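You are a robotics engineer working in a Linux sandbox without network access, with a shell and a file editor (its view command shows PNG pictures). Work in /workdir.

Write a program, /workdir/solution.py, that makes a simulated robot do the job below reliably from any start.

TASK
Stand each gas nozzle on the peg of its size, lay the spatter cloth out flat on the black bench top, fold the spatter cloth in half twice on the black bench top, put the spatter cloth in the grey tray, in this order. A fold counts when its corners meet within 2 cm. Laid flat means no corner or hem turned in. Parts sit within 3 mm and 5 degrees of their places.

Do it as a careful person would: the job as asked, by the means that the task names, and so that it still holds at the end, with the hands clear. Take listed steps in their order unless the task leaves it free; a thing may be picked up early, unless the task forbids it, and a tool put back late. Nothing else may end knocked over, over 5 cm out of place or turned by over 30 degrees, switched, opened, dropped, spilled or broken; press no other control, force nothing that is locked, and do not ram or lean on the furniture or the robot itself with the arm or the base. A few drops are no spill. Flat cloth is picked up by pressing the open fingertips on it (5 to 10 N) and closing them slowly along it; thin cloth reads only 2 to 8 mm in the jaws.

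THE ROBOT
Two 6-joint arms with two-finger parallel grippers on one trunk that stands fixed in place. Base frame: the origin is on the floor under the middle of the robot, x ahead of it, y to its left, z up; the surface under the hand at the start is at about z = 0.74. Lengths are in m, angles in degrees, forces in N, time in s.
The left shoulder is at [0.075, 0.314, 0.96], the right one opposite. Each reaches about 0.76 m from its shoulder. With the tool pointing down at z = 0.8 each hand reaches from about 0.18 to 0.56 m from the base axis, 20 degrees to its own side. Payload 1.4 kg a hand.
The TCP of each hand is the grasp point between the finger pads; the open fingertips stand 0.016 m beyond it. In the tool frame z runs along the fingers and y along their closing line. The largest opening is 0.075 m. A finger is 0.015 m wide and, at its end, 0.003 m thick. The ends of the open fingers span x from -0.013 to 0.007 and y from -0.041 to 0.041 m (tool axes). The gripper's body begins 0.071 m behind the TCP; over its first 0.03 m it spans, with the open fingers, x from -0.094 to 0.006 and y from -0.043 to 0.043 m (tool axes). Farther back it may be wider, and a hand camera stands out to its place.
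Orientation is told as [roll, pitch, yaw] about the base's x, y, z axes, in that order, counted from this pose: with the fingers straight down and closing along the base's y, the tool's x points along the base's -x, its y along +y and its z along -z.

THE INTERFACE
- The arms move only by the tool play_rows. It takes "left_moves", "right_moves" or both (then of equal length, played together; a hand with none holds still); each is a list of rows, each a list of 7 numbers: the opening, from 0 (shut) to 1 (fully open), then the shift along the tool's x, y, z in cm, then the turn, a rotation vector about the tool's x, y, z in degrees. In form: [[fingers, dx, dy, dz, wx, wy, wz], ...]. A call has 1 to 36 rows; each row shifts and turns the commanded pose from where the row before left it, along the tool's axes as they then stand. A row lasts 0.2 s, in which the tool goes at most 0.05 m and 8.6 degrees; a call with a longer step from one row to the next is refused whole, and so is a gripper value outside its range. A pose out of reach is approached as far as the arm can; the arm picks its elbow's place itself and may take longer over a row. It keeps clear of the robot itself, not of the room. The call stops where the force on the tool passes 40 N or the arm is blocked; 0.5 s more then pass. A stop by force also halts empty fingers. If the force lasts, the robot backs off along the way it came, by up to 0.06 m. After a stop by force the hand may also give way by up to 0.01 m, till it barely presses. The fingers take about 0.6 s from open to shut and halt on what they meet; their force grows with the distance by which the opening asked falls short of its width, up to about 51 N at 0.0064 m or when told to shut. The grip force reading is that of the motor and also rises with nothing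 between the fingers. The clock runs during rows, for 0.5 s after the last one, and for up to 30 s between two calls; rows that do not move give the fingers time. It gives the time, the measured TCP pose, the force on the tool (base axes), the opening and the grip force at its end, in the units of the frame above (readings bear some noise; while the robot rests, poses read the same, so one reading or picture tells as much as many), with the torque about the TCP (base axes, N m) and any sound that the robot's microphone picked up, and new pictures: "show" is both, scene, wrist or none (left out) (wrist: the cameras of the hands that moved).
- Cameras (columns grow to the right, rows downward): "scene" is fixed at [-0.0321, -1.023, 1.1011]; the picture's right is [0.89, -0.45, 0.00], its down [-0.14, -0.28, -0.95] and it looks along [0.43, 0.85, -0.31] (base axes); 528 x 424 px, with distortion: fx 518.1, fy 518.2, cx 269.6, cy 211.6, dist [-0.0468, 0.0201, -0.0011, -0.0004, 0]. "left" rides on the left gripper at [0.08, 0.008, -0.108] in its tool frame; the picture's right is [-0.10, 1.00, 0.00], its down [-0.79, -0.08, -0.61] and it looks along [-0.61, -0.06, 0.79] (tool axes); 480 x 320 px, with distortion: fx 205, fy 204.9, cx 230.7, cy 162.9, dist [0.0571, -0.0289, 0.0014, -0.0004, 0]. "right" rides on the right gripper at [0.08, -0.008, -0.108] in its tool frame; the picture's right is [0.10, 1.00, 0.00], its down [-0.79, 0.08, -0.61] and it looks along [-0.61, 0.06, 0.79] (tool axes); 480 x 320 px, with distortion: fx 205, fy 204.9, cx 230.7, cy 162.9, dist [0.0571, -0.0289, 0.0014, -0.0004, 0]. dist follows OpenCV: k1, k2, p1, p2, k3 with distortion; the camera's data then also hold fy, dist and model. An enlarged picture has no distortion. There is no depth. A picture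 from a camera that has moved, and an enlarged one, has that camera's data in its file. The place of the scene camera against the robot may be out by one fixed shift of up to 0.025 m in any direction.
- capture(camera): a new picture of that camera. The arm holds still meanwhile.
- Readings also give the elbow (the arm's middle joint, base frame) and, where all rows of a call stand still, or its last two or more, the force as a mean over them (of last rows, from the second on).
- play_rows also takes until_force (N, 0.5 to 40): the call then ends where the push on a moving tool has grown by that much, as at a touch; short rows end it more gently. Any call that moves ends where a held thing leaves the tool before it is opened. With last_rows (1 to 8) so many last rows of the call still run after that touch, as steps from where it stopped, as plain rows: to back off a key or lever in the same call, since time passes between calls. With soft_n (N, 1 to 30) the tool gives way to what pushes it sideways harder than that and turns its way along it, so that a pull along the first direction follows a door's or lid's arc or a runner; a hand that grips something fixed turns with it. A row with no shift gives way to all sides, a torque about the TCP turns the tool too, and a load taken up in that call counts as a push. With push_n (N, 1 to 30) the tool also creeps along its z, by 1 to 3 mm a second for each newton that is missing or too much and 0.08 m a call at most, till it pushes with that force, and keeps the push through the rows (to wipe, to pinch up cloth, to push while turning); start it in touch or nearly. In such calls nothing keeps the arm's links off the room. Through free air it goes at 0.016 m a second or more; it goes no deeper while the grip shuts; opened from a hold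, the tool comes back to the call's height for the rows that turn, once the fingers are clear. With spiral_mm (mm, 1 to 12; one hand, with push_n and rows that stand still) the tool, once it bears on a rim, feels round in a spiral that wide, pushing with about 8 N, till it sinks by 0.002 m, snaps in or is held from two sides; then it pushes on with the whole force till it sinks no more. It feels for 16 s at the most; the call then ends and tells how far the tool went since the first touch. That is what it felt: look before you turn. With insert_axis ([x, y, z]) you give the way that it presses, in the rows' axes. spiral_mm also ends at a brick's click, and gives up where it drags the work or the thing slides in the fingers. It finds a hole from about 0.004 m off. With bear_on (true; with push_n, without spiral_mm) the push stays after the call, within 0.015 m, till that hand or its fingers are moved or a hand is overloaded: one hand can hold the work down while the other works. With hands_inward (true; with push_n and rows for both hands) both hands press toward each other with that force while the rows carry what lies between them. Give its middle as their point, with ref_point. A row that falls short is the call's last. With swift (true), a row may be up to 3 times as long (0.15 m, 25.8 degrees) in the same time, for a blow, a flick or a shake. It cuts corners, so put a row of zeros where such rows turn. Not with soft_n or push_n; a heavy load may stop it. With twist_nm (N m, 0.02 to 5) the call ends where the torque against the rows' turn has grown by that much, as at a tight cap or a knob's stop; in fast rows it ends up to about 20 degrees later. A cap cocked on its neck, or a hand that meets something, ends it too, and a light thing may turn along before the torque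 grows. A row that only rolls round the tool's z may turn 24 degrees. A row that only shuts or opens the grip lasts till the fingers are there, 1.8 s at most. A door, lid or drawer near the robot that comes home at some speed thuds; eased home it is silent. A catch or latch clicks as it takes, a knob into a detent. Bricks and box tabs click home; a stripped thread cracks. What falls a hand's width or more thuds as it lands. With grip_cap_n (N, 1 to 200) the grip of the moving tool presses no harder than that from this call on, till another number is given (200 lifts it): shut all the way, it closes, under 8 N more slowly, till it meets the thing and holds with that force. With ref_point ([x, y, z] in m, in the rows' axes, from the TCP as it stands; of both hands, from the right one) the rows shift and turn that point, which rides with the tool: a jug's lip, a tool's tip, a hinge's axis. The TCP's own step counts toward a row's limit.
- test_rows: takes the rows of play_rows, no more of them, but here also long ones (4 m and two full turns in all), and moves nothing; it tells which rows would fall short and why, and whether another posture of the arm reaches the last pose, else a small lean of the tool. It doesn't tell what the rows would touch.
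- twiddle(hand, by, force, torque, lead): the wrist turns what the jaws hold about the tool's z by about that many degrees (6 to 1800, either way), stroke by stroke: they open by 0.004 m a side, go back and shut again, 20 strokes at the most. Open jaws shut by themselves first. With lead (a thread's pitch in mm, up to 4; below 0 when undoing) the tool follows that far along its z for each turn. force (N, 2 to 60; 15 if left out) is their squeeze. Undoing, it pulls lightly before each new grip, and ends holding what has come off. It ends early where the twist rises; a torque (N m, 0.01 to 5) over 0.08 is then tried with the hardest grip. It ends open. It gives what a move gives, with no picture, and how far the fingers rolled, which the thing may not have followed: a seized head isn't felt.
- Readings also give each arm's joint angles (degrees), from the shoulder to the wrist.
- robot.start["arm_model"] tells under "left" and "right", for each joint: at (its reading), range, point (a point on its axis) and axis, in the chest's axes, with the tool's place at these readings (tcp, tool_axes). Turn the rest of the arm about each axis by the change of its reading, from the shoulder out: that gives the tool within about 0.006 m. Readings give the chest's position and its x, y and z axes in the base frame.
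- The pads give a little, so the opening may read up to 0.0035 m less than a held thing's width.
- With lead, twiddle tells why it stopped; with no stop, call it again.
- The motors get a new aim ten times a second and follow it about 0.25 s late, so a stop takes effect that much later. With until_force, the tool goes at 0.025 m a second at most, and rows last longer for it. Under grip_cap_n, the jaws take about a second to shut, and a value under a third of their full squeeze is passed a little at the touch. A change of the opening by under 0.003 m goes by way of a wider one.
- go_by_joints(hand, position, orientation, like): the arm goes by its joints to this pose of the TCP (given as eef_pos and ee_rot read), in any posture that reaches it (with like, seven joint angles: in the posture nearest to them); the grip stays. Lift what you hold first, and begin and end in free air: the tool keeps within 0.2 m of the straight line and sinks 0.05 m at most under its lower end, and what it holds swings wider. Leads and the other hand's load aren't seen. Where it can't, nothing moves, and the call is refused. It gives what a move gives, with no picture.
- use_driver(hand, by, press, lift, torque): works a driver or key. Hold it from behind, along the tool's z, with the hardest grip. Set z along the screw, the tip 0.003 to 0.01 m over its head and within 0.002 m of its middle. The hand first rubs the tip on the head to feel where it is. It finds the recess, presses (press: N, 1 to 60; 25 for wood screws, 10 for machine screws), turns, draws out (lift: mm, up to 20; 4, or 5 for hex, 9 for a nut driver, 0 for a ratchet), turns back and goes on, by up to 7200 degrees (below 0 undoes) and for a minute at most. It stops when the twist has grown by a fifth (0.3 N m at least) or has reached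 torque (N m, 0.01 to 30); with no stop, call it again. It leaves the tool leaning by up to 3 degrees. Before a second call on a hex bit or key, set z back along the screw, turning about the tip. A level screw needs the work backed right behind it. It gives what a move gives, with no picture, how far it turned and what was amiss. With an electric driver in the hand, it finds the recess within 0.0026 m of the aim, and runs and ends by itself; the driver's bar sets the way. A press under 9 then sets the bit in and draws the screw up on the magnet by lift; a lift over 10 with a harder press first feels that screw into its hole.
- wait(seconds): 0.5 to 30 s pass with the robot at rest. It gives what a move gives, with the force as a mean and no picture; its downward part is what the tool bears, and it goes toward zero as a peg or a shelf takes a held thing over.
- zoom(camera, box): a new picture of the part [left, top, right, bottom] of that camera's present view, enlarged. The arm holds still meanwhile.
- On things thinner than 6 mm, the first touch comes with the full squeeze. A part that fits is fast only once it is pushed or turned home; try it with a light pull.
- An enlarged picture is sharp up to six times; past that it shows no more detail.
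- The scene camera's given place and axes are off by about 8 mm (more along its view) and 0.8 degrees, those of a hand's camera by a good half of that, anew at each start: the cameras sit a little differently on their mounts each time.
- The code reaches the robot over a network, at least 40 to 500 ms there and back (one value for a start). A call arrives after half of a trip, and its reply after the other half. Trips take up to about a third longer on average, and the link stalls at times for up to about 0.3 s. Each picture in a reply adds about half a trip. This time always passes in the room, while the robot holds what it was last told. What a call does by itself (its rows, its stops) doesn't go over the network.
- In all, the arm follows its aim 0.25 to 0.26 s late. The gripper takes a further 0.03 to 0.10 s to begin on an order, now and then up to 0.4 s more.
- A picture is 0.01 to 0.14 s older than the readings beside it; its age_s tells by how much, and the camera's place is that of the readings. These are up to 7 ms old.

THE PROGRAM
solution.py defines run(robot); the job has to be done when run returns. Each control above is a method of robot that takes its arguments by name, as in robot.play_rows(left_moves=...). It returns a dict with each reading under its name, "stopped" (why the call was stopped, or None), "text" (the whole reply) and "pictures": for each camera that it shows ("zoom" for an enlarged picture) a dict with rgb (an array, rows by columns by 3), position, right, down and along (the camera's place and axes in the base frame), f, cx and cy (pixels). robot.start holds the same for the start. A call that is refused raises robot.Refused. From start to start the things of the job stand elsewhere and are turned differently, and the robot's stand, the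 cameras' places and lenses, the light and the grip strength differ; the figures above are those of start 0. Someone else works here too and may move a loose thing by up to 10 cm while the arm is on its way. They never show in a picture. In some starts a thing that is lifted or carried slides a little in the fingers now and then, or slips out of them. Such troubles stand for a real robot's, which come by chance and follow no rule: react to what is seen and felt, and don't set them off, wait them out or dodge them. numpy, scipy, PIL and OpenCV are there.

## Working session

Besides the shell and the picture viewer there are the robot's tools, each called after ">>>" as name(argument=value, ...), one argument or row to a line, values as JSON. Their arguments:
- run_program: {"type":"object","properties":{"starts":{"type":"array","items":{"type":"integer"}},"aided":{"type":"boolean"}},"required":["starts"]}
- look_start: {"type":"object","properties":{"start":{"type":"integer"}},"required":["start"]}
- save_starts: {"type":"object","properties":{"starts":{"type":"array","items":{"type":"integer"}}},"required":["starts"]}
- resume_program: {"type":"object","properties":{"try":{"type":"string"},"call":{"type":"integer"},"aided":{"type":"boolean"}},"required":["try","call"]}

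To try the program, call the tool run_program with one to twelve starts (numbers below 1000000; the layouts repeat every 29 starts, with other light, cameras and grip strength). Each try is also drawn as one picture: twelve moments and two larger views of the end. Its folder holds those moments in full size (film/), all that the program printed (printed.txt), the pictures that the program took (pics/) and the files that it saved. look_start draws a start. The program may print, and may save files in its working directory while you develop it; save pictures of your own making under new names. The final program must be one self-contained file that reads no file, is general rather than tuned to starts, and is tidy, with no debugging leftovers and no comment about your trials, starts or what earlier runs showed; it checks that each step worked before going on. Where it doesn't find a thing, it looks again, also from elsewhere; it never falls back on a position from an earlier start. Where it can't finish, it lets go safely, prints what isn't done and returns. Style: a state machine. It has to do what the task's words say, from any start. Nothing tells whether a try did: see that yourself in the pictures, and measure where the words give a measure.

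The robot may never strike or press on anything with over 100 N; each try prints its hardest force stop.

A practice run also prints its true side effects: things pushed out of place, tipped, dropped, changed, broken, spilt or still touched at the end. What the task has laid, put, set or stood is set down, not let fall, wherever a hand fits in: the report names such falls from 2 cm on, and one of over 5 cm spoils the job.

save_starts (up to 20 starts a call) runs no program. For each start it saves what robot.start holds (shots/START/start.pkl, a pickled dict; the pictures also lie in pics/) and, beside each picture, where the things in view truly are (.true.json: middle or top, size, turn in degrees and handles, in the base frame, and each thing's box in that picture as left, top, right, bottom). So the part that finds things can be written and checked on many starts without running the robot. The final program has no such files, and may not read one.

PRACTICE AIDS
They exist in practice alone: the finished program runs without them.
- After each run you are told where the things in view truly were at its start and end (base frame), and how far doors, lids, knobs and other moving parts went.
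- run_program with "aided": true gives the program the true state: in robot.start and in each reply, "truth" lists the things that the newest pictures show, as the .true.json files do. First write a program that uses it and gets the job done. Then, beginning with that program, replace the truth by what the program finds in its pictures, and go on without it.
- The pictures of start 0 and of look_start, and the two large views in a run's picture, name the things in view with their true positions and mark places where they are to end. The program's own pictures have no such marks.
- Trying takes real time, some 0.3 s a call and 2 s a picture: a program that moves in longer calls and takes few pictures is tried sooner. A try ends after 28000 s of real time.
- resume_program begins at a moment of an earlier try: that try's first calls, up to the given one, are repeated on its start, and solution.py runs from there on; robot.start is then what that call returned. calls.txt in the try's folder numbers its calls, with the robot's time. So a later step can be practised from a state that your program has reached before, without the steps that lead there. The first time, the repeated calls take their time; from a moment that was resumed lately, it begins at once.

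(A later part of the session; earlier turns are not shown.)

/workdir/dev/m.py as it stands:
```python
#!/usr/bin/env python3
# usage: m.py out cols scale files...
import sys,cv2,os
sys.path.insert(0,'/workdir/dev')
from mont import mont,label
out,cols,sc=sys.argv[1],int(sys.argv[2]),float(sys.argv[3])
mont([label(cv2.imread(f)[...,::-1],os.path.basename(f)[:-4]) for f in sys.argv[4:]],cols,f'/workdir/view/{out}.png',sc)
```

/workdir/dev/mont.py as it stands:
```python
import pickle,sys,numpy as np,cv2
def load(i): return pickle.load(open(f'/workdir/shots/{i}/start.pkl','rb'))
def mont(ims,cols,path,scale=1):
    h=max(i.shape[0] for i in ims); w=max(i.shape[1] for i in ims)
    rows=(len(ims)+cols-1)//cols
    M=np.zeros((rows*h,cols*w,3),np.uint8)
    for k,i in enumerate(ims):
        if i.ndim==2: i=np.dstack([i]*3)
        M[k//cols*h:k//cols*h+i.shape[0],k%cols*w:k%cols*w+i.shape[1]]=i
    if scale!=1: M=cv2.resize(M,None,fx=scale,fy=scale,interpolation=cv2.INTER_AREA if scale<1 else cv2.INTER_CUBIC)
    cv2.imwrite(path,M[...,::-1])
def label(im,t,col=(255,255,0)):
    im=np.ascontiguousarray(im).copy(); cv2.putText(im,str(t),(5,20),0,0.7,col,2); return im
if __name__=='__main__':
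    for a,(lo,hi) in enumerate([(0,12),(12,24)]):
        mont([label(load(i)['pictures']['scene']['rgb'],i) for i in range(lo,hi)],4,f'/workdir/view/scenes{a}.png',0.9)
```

View /workdir/view/a.png

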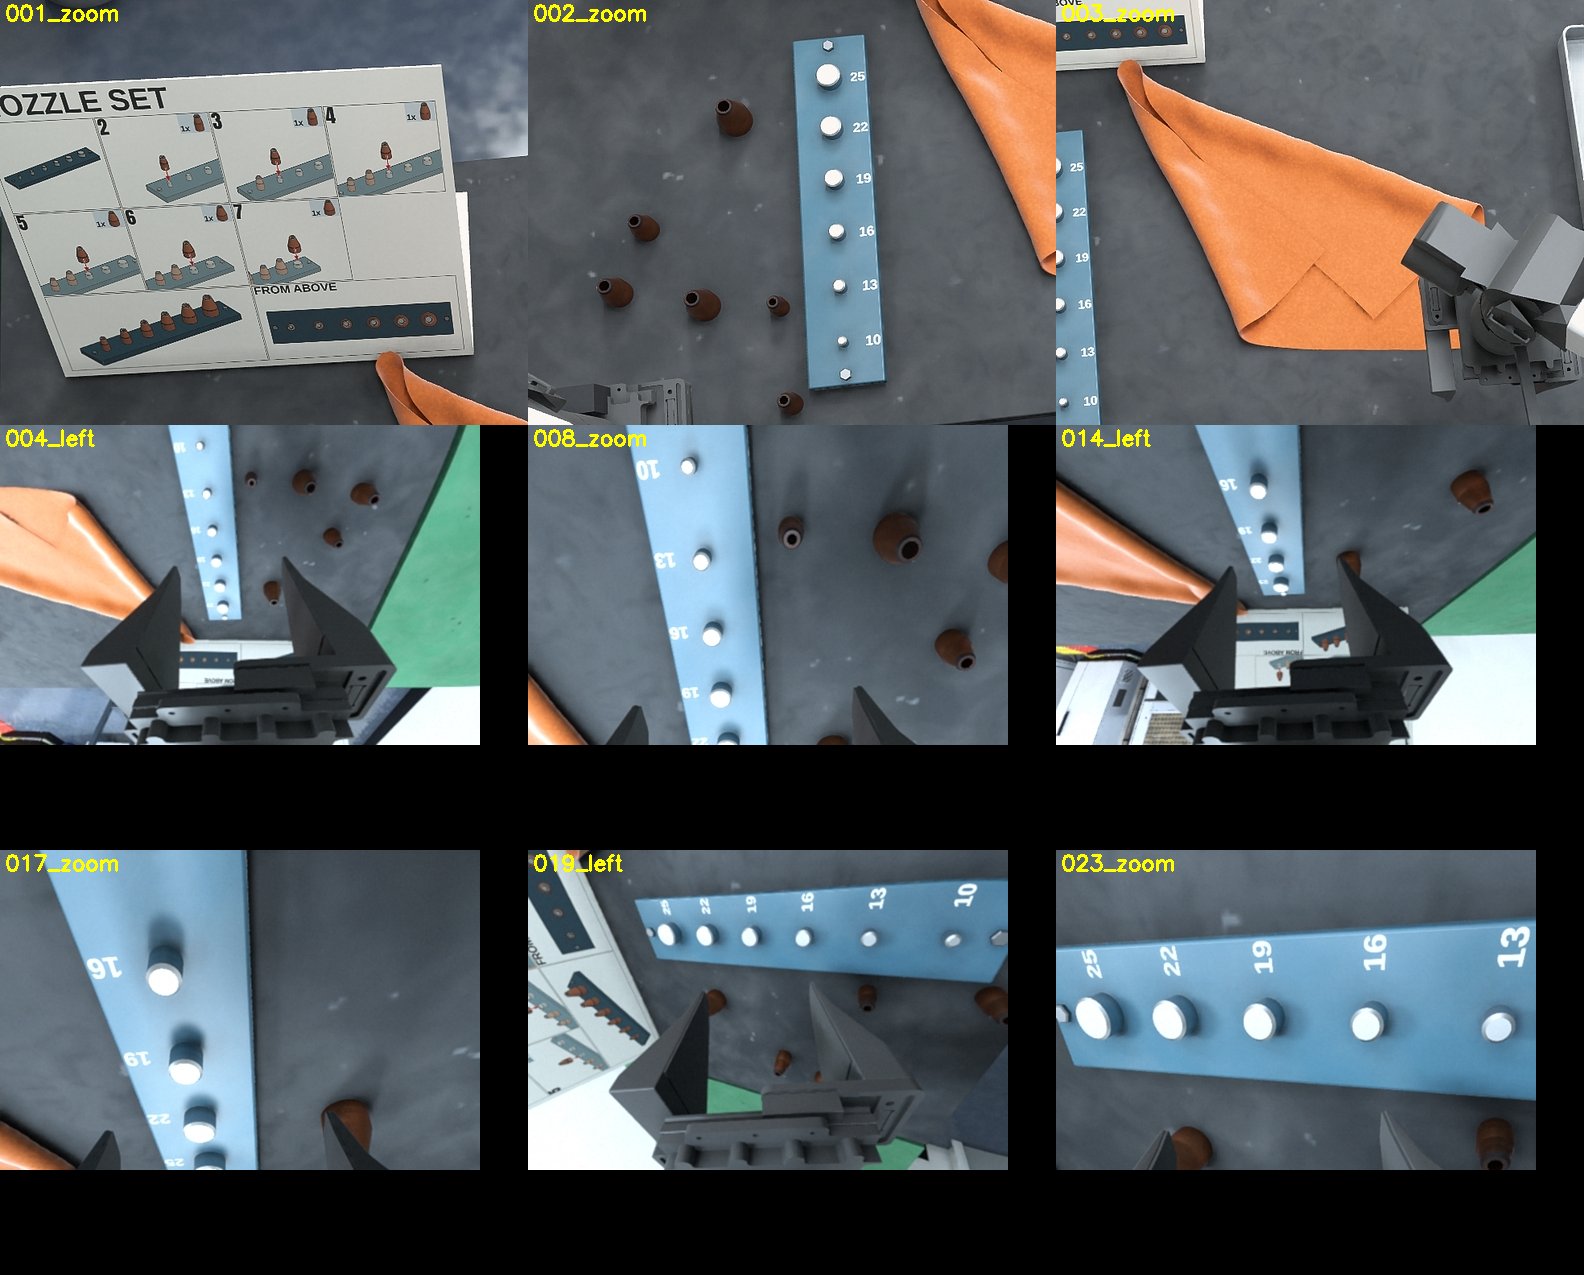

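```bash
cd /workdir; cat > dev/base.py <<'E'
import numpy as np, cv2, pickle, time
from scipy.spatial.transform import Rotation as Rot
from scipy.optimize import least_squares
DOWN=np.diag([-1.,1,-1])
def rot(rpy): return Rot.from_euler('xyz',rpy,degrees=True).as_matrix()@DOWN
def rpy(R): return Rot.from_matrix(R@DOWN).as_euler('xyz',degrees=True)
def tool(yaw,tilt=0.,roll=0.): return rot([roll,-tilt,yaw])
def rvm(v): return Rot.from_rotvec(v).as_matrix()
def mrv(R): return Rot.from_matrix(R).as_rotvec()
class Kin:
    def __init__(s,m,chest):
        k=[i for i,a in enumerate(m['axis']) if np.linalg.norm(a)>.5]
        s.k=k; s.at=np.radians(m['at'])[k]; s.rng=np.radians(m['range'])[k]
        s.pt=np.array(m['point'])[k]+chest; s.ax=np.array(m['axis'])[k]; s.ax/=np.linalg.norm(s.ax,axis=1)[:,None]
        s.p0=np.array(m['tcp'])+chest; s.R0=Rot.from_matrix(np.array(m['tool_axes']).T).as_matrix()
    def fk(s,q):
        R=np.eye(3);t=np.zeros(3);A=[];P=[]
        for a,p,d in zip(s.ax,s.pt,q-s.at):
            A.append(R@a);P.append(R@p+t)
            Q=cv2.Rodrigues(a*d)[0]; t=t+R@(p-Q@p); R=R@Q
        p=R@s.p0+t;A=np.array(A)
        return p,R@s.R0,np.vstack([np.cross(A,p-np.array(P)).T,A.T])
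    def ik(s,p,R,q=None):
        if q is None:
            d=p-s.pt[0]; q=np.radians([0,40,80,60,90,0.]); q[0]=np.arctan2(d[1],d[0])*s.ax[0,2]
        q=q.copy()
        for i in range(60):
            pp,RR,J=s.fk(q); e=np.r_[p-pp,.2*cv2.Rodrigues(R@RR.T)[0].ravel()]; J[3:]*=.2
            if np.linalg.norm(e)<2e-4: return q,True
            dq=np.linalg.solve(J.T@J+1e-5*np.eye(6),J.T@e); dq*=min(1,.3/np.abs(dq).max())
            q=np.clip(q+dq,s.rng[:,0],s.rng[:,1])
        return q,False
def plan(p0,R0,path,step=.03,turn=7.):
    """path: list of (p,R,grip[,n])"""
    out=[]
    for w in path:
        p1,R1,g=w[:3]
        rv=mrv(R0.T@R1)
        n=w[3] if len(w)>3 else int(max(1,np.ceil(np.linalg.norm(p1-p0)/step),np.ceil(np.degrees(np.linalg.norm(rv))/turn)))
        R=R0
        for i in range(n):
            out.append([float(x) for x in [g,*(R.T@(p1-p0)/n*100),*np.degrees(rv/n)]]); R=R@rvm(rv/n)
        p0,R0=p1,R1
    return out
class Bot:
    def __init__(s,robot):
        s.robot=robot; s.r=robot.start; s.log=[]
        s.g={h:(1. if s.r[h+'_gripper_width']>.07 else 0. if s.r[h+'_gripper_width']<.02 else s.r[h+'_gripper_width']/.075) for h in('left','right')}
        s.truth=s.r.get('truth')
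    def pose(s,h): return np.array(s.r[h+'_eef_pos']),rot(s.r[h+'_ee_rot'])
    def take(s,r):
        if 'time_s' in r: s.r=r
        if r.get('truth'): s.truth=r['truth']
        return r
    def thing(s,n):
        for t in s.truth:
            if t['name'].startswith(n): return t
    def play(s,moves,**kw):
        n=len(next(iter(moves.values())))
        for i in range(0,n,36):
            r=s.take(s.robot.play_rows(**{h+'_moves':m[i:i+36] for h,m in moves.items()},**kw))
            if r['stopped']: print('  stopped:',r['stopped']); break
        for h,m in moves.items(): s.g[h]=m[-1][0]
        return r
    def go(s,h,p,R=None,g=None,step=.03,**kw):
        p0,R0=s.pose(h)
        return s.play({h:plan(p0,R0,[(np.array(p,float),R0 if R is None else R,s.g[h] if g is None else g)],step)},**kw)
    def go2(s,T,step=.03,g=None,**kw):
        n=max(len(plan(*s.pose(h),[(np.array(p,float),R,0)],step)) for h,(p,R) in T.items())
        return s.play({h:plan(*s.pose(h),[(np.array(p,float),R,s.g[h] if g is None else g,n)]) for h,(p,R) in T.items()},**kw)
    def say(s,h,t=''):
        r=s.r; print(t,h,r['time_s'],r[h+'_eef_pos'],r[h+'_ee_rot'],'F',r[h+'_ft_force'],'w',r[h+'_gripper_width'],r[h+'_finger_force'],flush=True)
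    def pic(s,cam,box=None,tag=''):
        r=s.robot.capture(camera=cam) if box is None else s.robot.zoom(camera=cam,box=[int(b) for b in box])
        s.take(r); p=r['pictures'][cam if box is None else 'zoom']
        s.log.append(dict(p,cam=cam,box=box,tag=tag,state={k:v for k,v in s.r.items() if k not in('pictures','text','arm_model')},truth=s.truth))
        return p
    def save(s): pickle.dump(s.log,open('log.pkl','wb'))
def project(p,X):
    C=np.array([p['right'],p['down'],p['along']]); x=(np.atleast_2d(X)-p['position'])@C.T
    u=x[:,:2]/x[:,2:]
    if 'dist' in p:
        k1,k2,p1,p2,k3=p['dist']; r2=(u**2).sum(1); a,b=u.T; f=1+k1*r2+k2*r2**2+k3*r2**3
        u=np.c_[a*f+2*p1*a*b+p2*(r2+2*a*a),b*f+p1*(r2+2*b*b)+2*p2*a*b]
    return u*[p['f'],p.get('fy',p['f'])]+[p['cx'],p['cy']]
E
cat > dev/e1.py <<'E'
def run(robot):
    b=Bot(robot); h='left'
    b.pic('scene',[130,165,218,236]); b.pic('scene',[130,215,218,286]); b.pic('scene',[70,160,220,290])
    for p,R in [([0.45,0.45,0.93],tool(0,0)),([0.52,0.42,0.92],tool(0,5)),([0.42,0.30,0.93],tool(40,0)),([0.42,0.42,0.92],tool(-50,0)),([0.55,0.38,0.90],tool(0,20)),([0.45,0.38,0.86],tool(0,0)),([0.50,0.38,0.83],tool(0,20)),([0.38,0.38,0.82],tool(0,20)),([0.36,0.38,0.84],tool(0,0)),([0.45,0.45,0.93],tool(0,0))]:
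        b.go(h,p,R); b.say(h,str(p))
        b.pic(h); b.pic(h,[120,0,360,160])
    for d in [[1,0,0],[1,0,0],[1,0,0],[-1,0,0],[-1,0,0],[-1,0,0],[0,1,0],[0,1,0],[0,1,0],[0,-1,0],[0,-1,0],[0,-1,0],[0,0,1],[0,0,1],[0,0,1],[0,0,-1],[0,0,-1],[0,0,-1]]:
        b.play({h:[[1,*[x*.15 for x in d],0,0,0]]}); b.say(h,str(d))
    b.go(h,[0.47,0.53,0.84],tool(20,35)); b.say(h); b.pic(h); 
    u=project(b.log[-1],np.array([0.571,0.507,0.763]))[0]; b.pic(h,[u[0]-60,u[1]-40,u[0]+60,u[1]+40])
    b.pic('scene',[40,130,240,290])
    b.save()
E
cat dev/base.py dev/e1.py > solution.py
```

```text
(no output)
```

>>> run_program(
  starts=[21],
  aided=true,
)

```text
start 21: the program ran to its end; ended at 46 s after 55 calls; force stops 0; side effects: none; picture: runs/005_start21/film.png
truly, at the start (base frame, m): ten millimetre gas nozzle middle [0.378, 0.471, 0.756], turned 170.0 degrees; thirteen millimetre gas nozzle middle [0.285, 0.463, 0.758], turned 46.0 degrees; sixteen millimetre gas nozzle middle [0.468, 0.596, 0.759], turned -119.0 degrees; nineteen millimetre gas nozzle middle [0.408, 0.623, 0.761], turned 20.0 degrees; twenty-two millimetre gas nozzle middle [0.387, 0.542, 0.762], turned 0.0 degrees; twenty-five millimetre gas nozzle middle [0.571, 0.507, 0.763], turned -29.0 degrees; spatter cloth middle [0.515, 0.141, 0.745], its own corners [[0.477, 0.116, 0.744], [0.351, -0.058, 0.741], [0.393, 0.073, 0.742], [0.729, 0.32, 0.752]], 52% lying open; black bench top top [0.6, 0.12, 0.74], turned -90.0 degrees; grey tray top [0.555, -0.311, 0.744], turned -92.0 degrees
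truly, at the end (base frame, m): ten millimetre gas nozzle middle [0.378, 0.471, 0.756], turned 170.0 degrees; sixteen millimetre gas nozzle middle [0.468, 0.596, 0.759], turned -119.0 degrees; nineteen millimetre gas nozzle middle [0.408, 0.623, 0.761], turned 20.0 degrees; twenty-five millimetre gas nozzle middle [0.571, 0.507, 0.763], turned -29.0 degrees; spatter cloth middle [0.515, 0.141, 0.745], its own corners [[0.477, 0.116, 0.744], [0.351, -0.058, 0.741], [0.393, 0.073, 0.742], [0.729, 0.32, 0.752]], 52% lying open; black bench top top [0.6, 0.12, 0.74], turned -90.0 degrees; grey tray top [0.555, -0.311, 0.744], turned -92.0 degrees; nozzle leaflet middle [0.823, 0.435, 0.873], turned -93.0 degrees; corner boss middle [0.55, 0.94, 0.757], turned -90.0 degrees
left 12.2 [0.4198, 0.4179, 0.9171] [-0.1, 0.2, -50.0] F [2.6, 0.4, 0.5] w 0.075 0.0
[0.55, 0.38, 0.9] left 15.2 [0.5471, 0.3817, 0.9089] [-0.5, -20.9, 0.4] F [-4.8, -0.2, -1.3] w 0.075 0.1
[0.45, 0.38, 0.86] left 17.3 [0.4556, 0.3775, 0.8581] [-0.2, -0.2, 0.1] F [-1.6, -0.2, -0.6] w 0.075 0.1
[0.5, 0.38, 0.83] left 19.6 [0.4963, 0.3796, 0.8237] [0.6, -18.9, -0.4] F [2.9, 0.0, 0.0] w 0.075 0.0
[0.38, 0.38, 0.82] left 21.7 [0.382, 0.3798, 0.8234] [-0.1, -20.0, 0.5] F [2.1, 0.8, 0.7] w 0.075 0.1
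[0.36, 0.38, 0.84] left 23.5 [0.3591, 0.3806, 0.8401] [-0.3, -1.3, -0.2] F [0.3, 0.1, 0.2] w 0.075 0.0
[0.45, 0.45, 0.93] left 25.9 [0.4532, 0.449, 0.9305] [-0.3, -0.1, -0.2] F [-5.3, -2.3, -1.4] w 0.075 0.1
[1, 0, 0] left 27.4 [0.4516, 0.4488, 0.9277] [-0.4, 0.4, -0.2] F [2.3, 1.6, 0.8] w 0.075 0.1
[1, 0, 0] left 28.3 [0.4481, 0.4485, 0.9229] [-0.6, 1.2, -0.2] F [2.8, 1.8, 0.9] w 0.075 0.0
[1, 0, 0] left 29.2 [0.4466, 0.4484, 0.9243] [-0.6, 1.1, -0.2] F [2.1, 0.9, 0.6] w 0.075 0.1
[-1, 0, 0] left 30.2 [0.4465, 0.4484, 0.9241] [-0.6, 1.2, -0.1] F [1.1, 0.1, -0.5] w 0.075 0.1
[-1, 0, 0] left 31.1 [0.4477, 0.4485, 0.9252] [-0.5, 0.9, -0.2] F [-1.7, -0.8, -1.4] w 0.075 0.0
[-1, 0, 0] left 32.0 [0.4504, 0.4494, 0.9285] [-0.2, 0.1, -0.1] F [-1.5, -0.8, -0.8] w 0.075 0.0
[0, 1, 0] left 32.9 [0.4504, 0.4496, 0.9285] [-0.2, 0.1, -0.1] F [-2.1, -1.2, -0.1] w 0.075 0.0
[0, 1, 0] left 33.9 [0.4515, 0.4521, 0.9312] [-0.1, -0.3, -0.1] F [0.0, -0.6, 0.2] w 0.075 0.0
[0, 1, 0] left 34.8 [0.4509, 0.4529, 0.931] [-0.1, -0.2, -0.1] F [-2.2, -1.4, -0.4] w 0.075 0.0
[0, -1, 0] left 35.7 [0.4511, 0.4529, 0.9305] [-0.1, -0.1, -0.1] F [-4.2, -1.1, -0.6] w 0.075 0.1
[0, -1, 0] left 36.6 [0.4516, 0.4521, 0.9305] [-0.1, -0.1, -0.2] F [-1.1, -1.0, 0.2] w 0.075 0.1
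[0, -1, 0] left 37.6 [0.4519, 0.4516, 0.9305] [-0.1, -0.1, -0.2] F [-0.3, 0.4, 0.0] w 0.075 0.0
[0, 0, 1] left 38.5 [0.4515, 0.4515, 0.9291] [-0.2, 0.0, -0.3] F [0.9, 0.4, 0.2] w 0.075 0.0
[0, 0, 1] left 39.4 [0.451, 0.4511, 0.9281] [-0.2, 0.2, -0.3] F [0.9, 0.4, -0.2] w 0.075 0.0
[0, 0, 1] left 40.3 [0.4516, 0.4512, 0.9265] [-0.2, 0.1, -0.3] F [1.3, 0.2, 1.4] w 0.075 0.0
[0, 0, -1] left 41.3 [0.4507, 0.451, 0.9264] [-0.3, 0.3, -0.3] F [-2.0, -1.4, 0.2] w 0.075 0.0
[0, 0, -1] left 42.1 [0.451, 0.4508, 0.9267] [-0.2, 0.2, -0.3] F [1.0, 0.3, 0.9] w 0.075 0.2
[0, 0, -1] left 43.1 [0.4503, 0.4509, 0.9268] [-0.3, 0.3, -0.3] F [0.5, 0.2, -0.4] w 0.075 0.0
 left 45.0 [0.4711, 0.5311, 0.8371] [0.9, -34.2, 19.3] F [1.6, 0.8, -0.6] w 0.075 0.1
```

```bash
cd /workdir/runs/005_start21; ls pics/*.png | tr '\n' ' '; cd pics;  ../../../dev/m.py a 4 1 $(ls *_zoom.png | head -3) $(ls *_left.png | tail -n +2) $(ls *_zoom.png | tail -2)
```

```text
pics/000_left.png pics/000_right.png pics/000_scene.png pics/001_zoom.png pics/002_zoom.png pics/003_zoom.png pics/005_left.png pics/006_zoom.png pics/009_left.png pics/010_zoom.png pics/012_left.png pics/013_zoom.png pics/016_left.png pics/017_zoom.png pics/019_left.png pics/020_zoom.png pics/023_left.png pics/024_zoom.png pics/026_left.png pics/027_zoom.png pics/029_left.png pics/030_zoom.png pics/033_left.png pics/034_zoom.png pics/036_left.png pics/037_zoom.png pics/060_left.png pics/061_zoom.png pics/063_zoom.png 
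```

View /workdir/view/a.png

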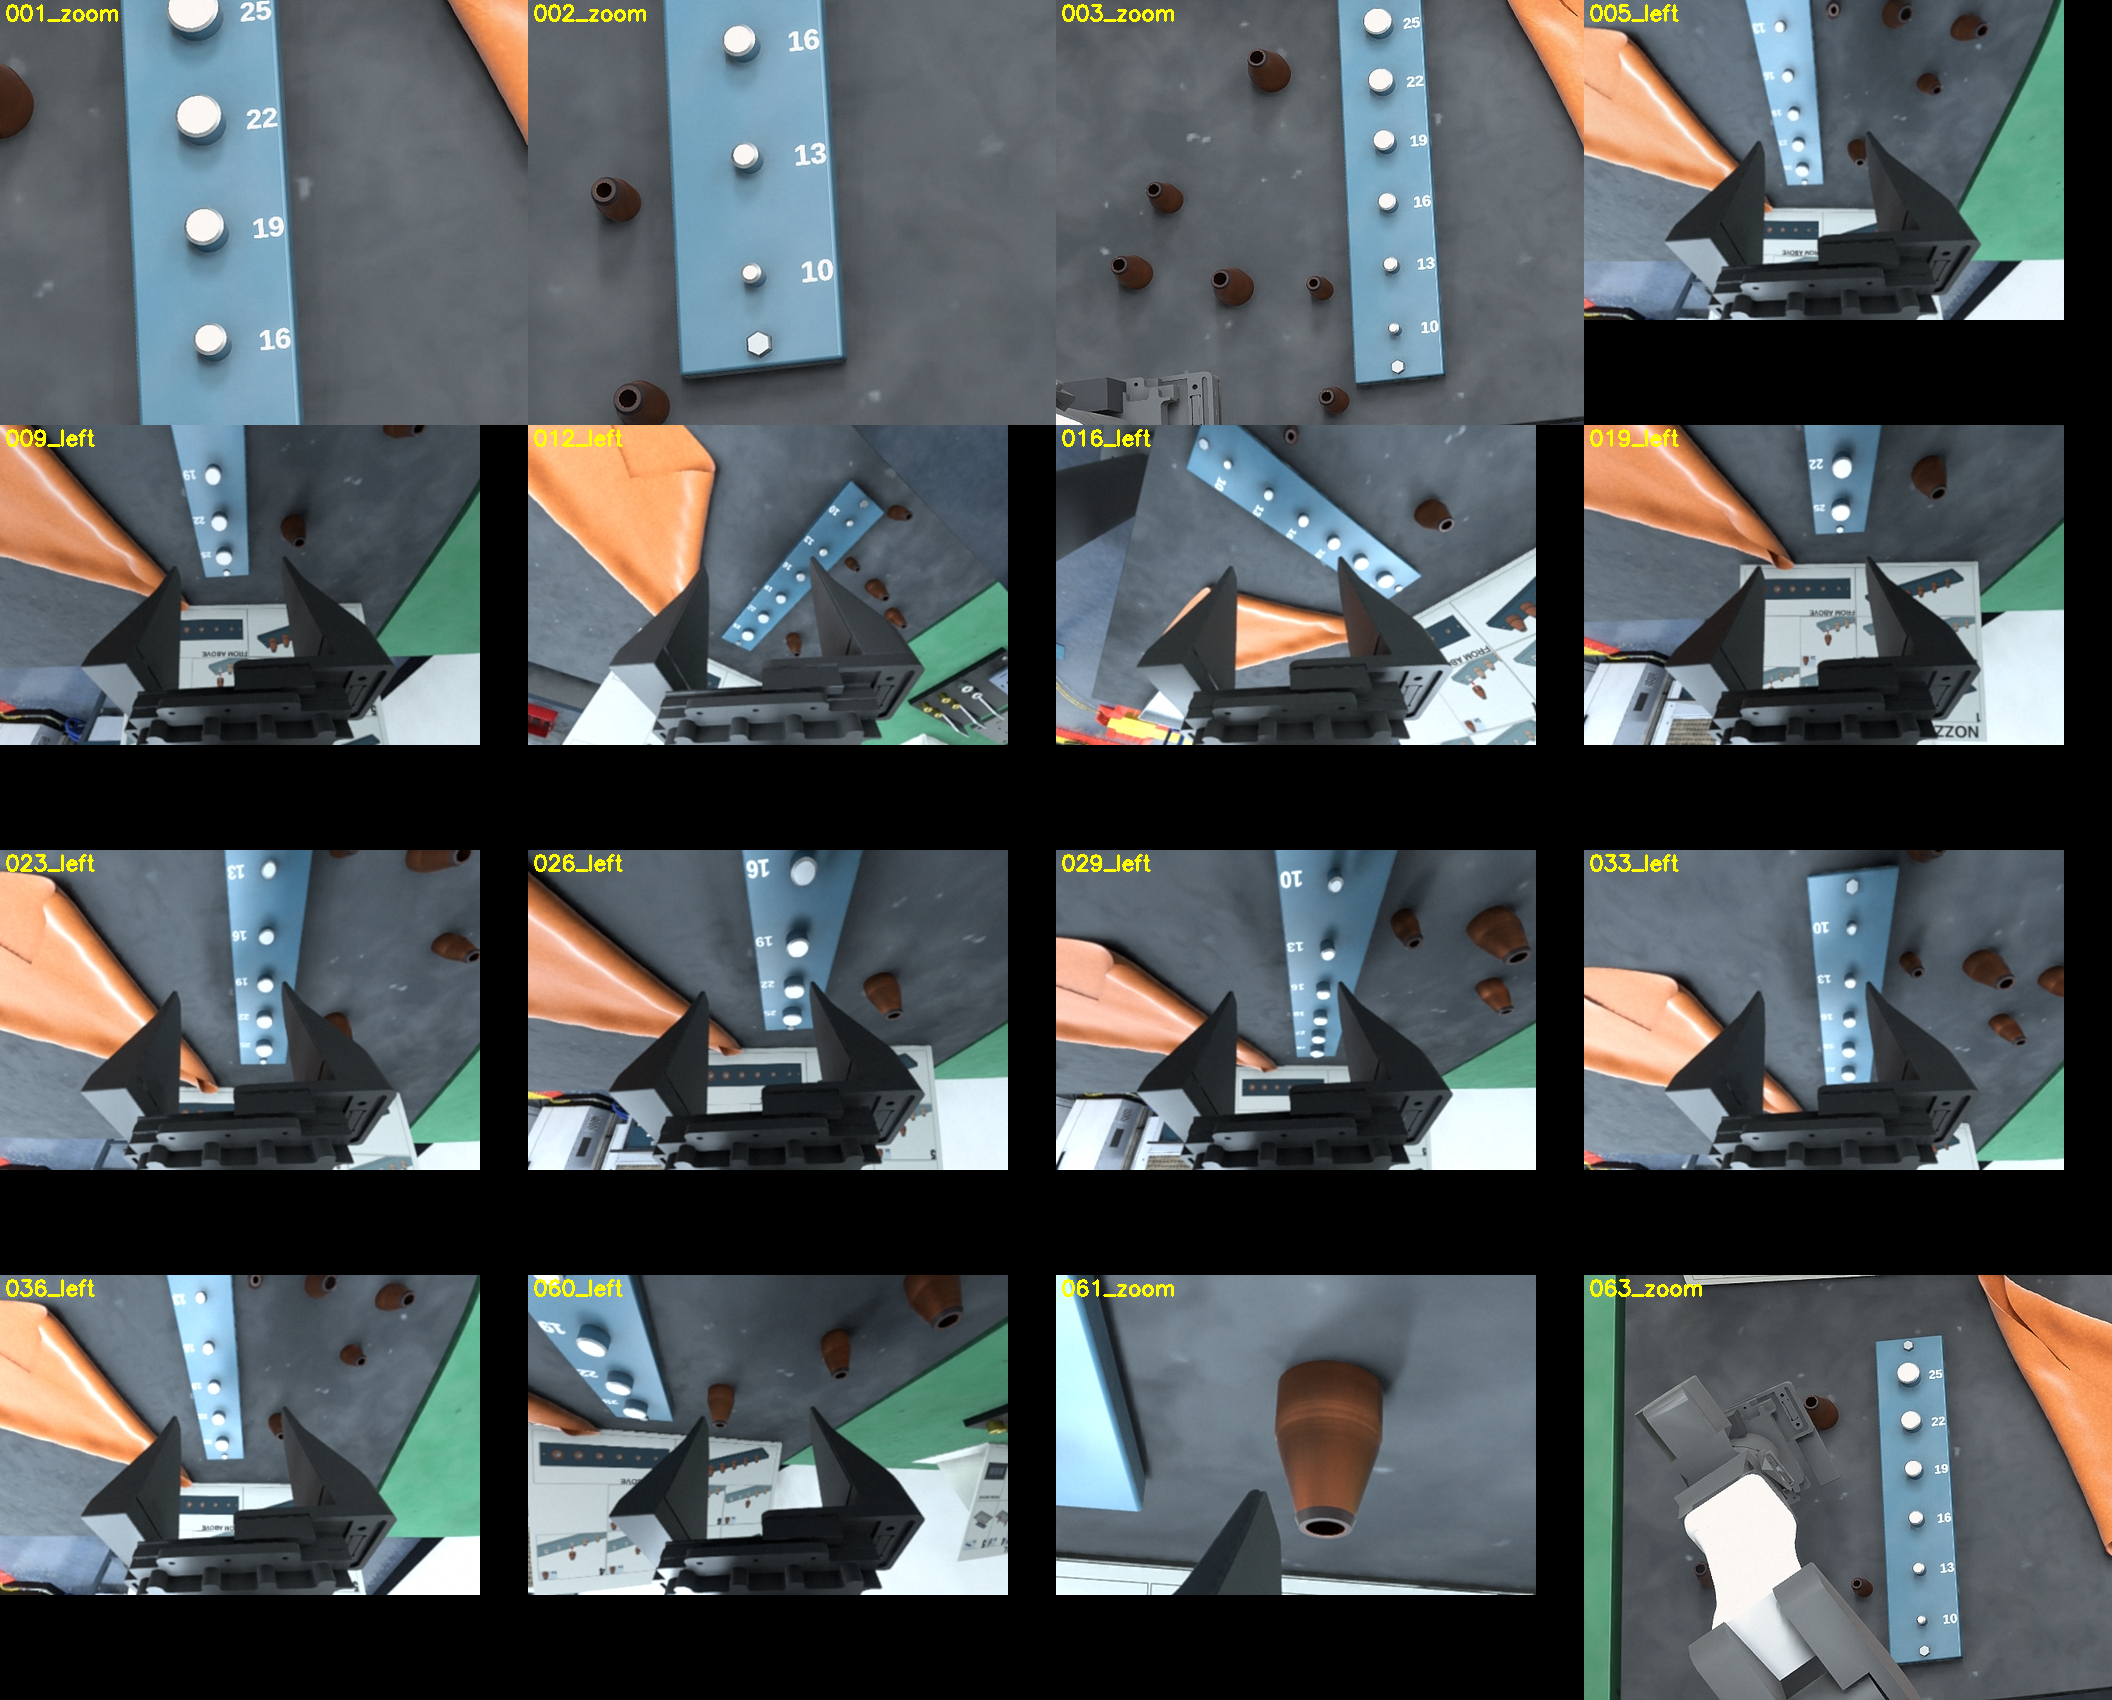

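```bash
cd /workdir; cat > dev/cal1.py <<'E'
import sys; sys.path.insert(0,'/workdir/dev')
from base import *
from mont import *
L=pickle.load(open('/workdir/runs/005_start21/log.pkl','rb'))
def blobs(p):
    im=p['rgb'].astype(float); r,g,b=im.transpose(2,0,1)
    blue=((b-r)>35)&(b>110)
    blue=cv2.morphologyEx(blue.astype(np.uint8),cv2.MORPH_CLOSE,np.ones((3,3)))
    n,lab,st,_=cv2.connectedComponentsWithStats(blue); k=1+np.argmax(st[1:,4])
    hull=cv2.convexHull(np.argwhere(lab==k)[:,::-1].astype(np.int32)); m=np.zeros_like(blue); cv2.fillConvexPoly(m,hull,1)
    w=((r>205)&(m>0)).astype(np.uint8)
    n,lab,st,c=cv2.connectedComponentsWithStats(w)
    return [(c[i],st[i,4]) for i in range(1,n) if st[i,4]>6],m
ims=[]
for i,p in enumerate(L):
    B,m=blobs(p); im=p['rgb'].copy()
    print(i,p['cam'],p['box'] is not None,[(np.round(c,1).tolist(),int(a)) for c,a in B if a>(20 if p['box'] is None else 150)]) if (p['box'] is None or p['cam']=='scene') else 0
E
python3 dev/cal1.py
```

```text
0 scene True [([192.2, 11.5], 1127), ([262.9, 9.9], 160), ([198.0, 114.1], 1227), ([269.4, 117.4], 154), ([203.8, 224.6], 890), ([276.2, 225.7], 180), ([210.0, 337.5], 610), ([282.3, 337.9], 185)]
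1 scene True [([210.5, 38.5], 614), ([282.8, 39.1], 190), ([290.7, 152.8], 173), ([216.7, 153.8], 362), ([297.1, 269.1], 197), ([222.9, 271.6], 177), ([229.8, 342.9], 325)]
2 scene True [([321.0, 20.0], 484), ([324.0, 78.6], 370), ([327.2, 138.8], 267), ([330.5, 200.3], 183)]
3 left False [([440.5, 271.4], 611)]
5 left False [([212.3, 51.1], 166), ([185.8, 49.9], 24), ([218.6, 98.4], 145), ([223.2, 133.2], 132)]
7 left False [([388.9, 315.8], 148)]
9 left False [([170.6, 39.8], 33), ([163.6, 59.1], 74), ([211.9, 70.3], 49), ([201.6, 85.6], 42), ([246.9, 96.4], 74), ([233.6, 110.3], 26), ([277.7, 119.0], 104), ([263.3, 128.9], 41), ([305.3, 139.1], 127), ([330.0, 156.6], 152), ([342.5, 163.5], 22)]
11 left False [([228.2, 38.8], 24), ([235.1, 38.0], 23), ([257.8, 43.4], 250), ([256.2, 87.6], 196), ([255.4, 104.6], 21)]
13 left False [([268.7, 19.7], 118), ([234.5, 21.1], 123), ([235.5, 85.2], 44), ([242.3, 84.4], 24), ([266.1, 87.5], 122), ([238.0, 131.8], 22), ([265.1, 135.6], 133), ([243.1, 166.4], 47), ([264.1, 172.1], 134), ([244.8, 194.4], 32), ([263.5, 200.9], 133)]
15 left False [([235.2, 16.4], 79), ([224.1, 18.7], 117), ([230.9, 91.6], 38), ([239.6, 89.9], 22), ([269.5, 98.6], 239), ([265.8, 141.8], 168), ([263.7, 170.1], 136)]
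17 left False [([240.4, 27.3], 66), ([229.4, 29.3], 99), ([279.4, 35.9], 52), ([233.9, 96.9], 35), ([242.8, 95.6], 29), ([271.6, 105.2], 77), ([238.0, 136.7], 24), ([266.7, 144.8], 75), ([241.6, 163.1], 27), ([264.0, 171.2], 70), ([261.7, 189.6], 60), ([260.4, 203.7], 53)]
19 left False [([232.8, 77.6], 50), ([240.4, 75.8], 36), ([267.4, 79.5], 31), ([265.8, 133.5], 62), ([241.8, 166.4], 54), ([265.0, 172.8], 74), ([244.0, 196.0], 44), ([264.3, 202.7], 86), ([245.5, 219.2], 30), ([264.0, 226.3], 84)]
21 left False [([443.4, 274.0], 612)]
23 left False [([20.1, 3.8], 187), ([17.6, 51.6], 78), ([28.8, 52.4], 54), ([62.7, 73.2], 274), ([54.5, 96.4], 25), ([64.3, 98.6], 21), ([89.0, 113.6], 187), ([105.8, 138.2], 140)]
25 scene True [([323.7, 96.8], 305), ([326.1, 144.1], 238), ([328.7, 192.3], 175)]
```

```bash
cd /workdir; cat > dev/cal2.py <<'E'
import sys; sys.path.insert(0,'/workdir/dev')
from base import *
from mont import *
L=pickle.load(open('/workdir/runs/005_start21/log.pkl','rb'))
def ray(p,u):
    u=np.atleast_2d(u).astype(float)
    K=np.array([[p['f'],0,p['cx']],[0,p.get('fy',p['f']),p['cy']],[0,0,1]])
    n=cv2.undistortPoints(u[:,None],K,np.array(p.get('dist',np.zeros(5)),float))[:,0]
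    return np.c_[n,np.ones(len(n))]@np.array([p['right'],p['down'],p['along']])
def onz(p,u,z):
    d=ray(p,u); return p['position']+d*((z-p['position'][2])/d[:,2:])
p=L[2]
im=p['rgb'].astype(float)
dark=(im.sum(2)<90).astype(np.uint8)
n,lab,st,c=cv2.connectedComponentsWithStats(dark)
T=[t for t in p['truth'] if 'gas' in t['name']]
P=[];U=[]
for t in T:
    X=np.r_[t['centre'][:2],t['foot_top_z'][1]]; u=project(p,X)[0]
    k=[i for i in range(1,n) if st[i,4]>25 and st[i,4]/(st[i,2]*st[i,3])>.6]
    i=min(k,key=lambda i:np.linalg.norm(c[i]-u)); print(t['name'],u.round(1),c[i].round(1),st[i,4]); P.append(X);U.append(c[i])
P=np.array(P);U=np.array(U)
def cam(p,x):
    q=dict(p); R=rvm(x[3:6]); q['position']=p['position']+x[:3]
    for k in('right','down','along'): q[k]=R@p[k]
    return q
s=least_squares(lambda x:np.r_[(project(cam(p,x),P)-U).ravel()/.5,x[:3]/.015,x[3:]/.014],np.zeros(6)); print(s.x,s.fun[:12].round(2))
for z in(0.76,):
  print(onz(cam(L[0],s.x),[[198.0,114.1],[203.8,224.6],[210,337.5]],z).round(4))
  print(onz(cam(L[1],s.x),[[210.5,38.5],[216.7,153.8],[222.9,271.6]],z).round(4))
  print(onz(cam(L[25],s.x),[[323.7,96.8]],z).round(4))
print('bolts',onz(cam(L[1],s.x),[[229.8,342.9]],.754).round(4),onz(cam(L[25],s.x),[[324,70]],.754).round(4))
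print('corners',onz(cam(L[1],s.x),[[152,373],[318,357]],.75).round(4),onz(cam(L[25],s.x),[[292,66],[358,60]],.75).round(4))
ims=[cv2.resize(L[i]['rgb'],None,fx=1.6,fy=1.6,interpolation=cv2.INTER_CUBIC) for i in(16,24,18,10)]
mont(ims,2,'view/a.png')
E
python3 dev/cal2.py
```

```text
ten millimetre gas nozzle [253.4 277. ] [257.  282.4] 44
thirteen millimetre gas nozzle [268.1 389.1] [269.9 396.1] 66
sixteen millimetre gas nozzle [ 94.5 187.3] [ 97.1 188.9] 76
nineteen millimetre gas nozzle [ 61.2 261.3] [ 62.4 264.3] 99
twenty-two millimetre gas nozzle [161.1 274. ] [163.6 278.4] 118
twenty-five millimetre gas nozzle [195.   54.5] [200.2  56.7] 123
[ 0.00995732  0.00750668 -0.01092017 -0.00445079 -0.00094971  0.01201672] [-0.85 -0.06  0.56  0.04 -0.02  1.23  0.26 -0.39 -0.34 -0.42  0.38 -0.4 ]
[[0.5497 0.4112 0.76  ]
 [0.4965 0.4112 0.76  ]
 [0.4432 0.411  0.76  ]]
[[0.4433 0.411  0.76  ]
 [0.39   0.4109 0.76  ]
 [0.3368 0.4109 0.76  ]]
[[0.6032 0.4114 0.76  ]]
bolts [[0.306  0.4107 0.754 ]] [[0.6364 0.4108 0.754 ]]
corners [[0.2972 0.4461 0.75  ]
 [0.2962 0.3733 0.75  ]] [[0.6465 0.4457 0.75  ]
 [0.6458 0.3746 0.75  ]]
```

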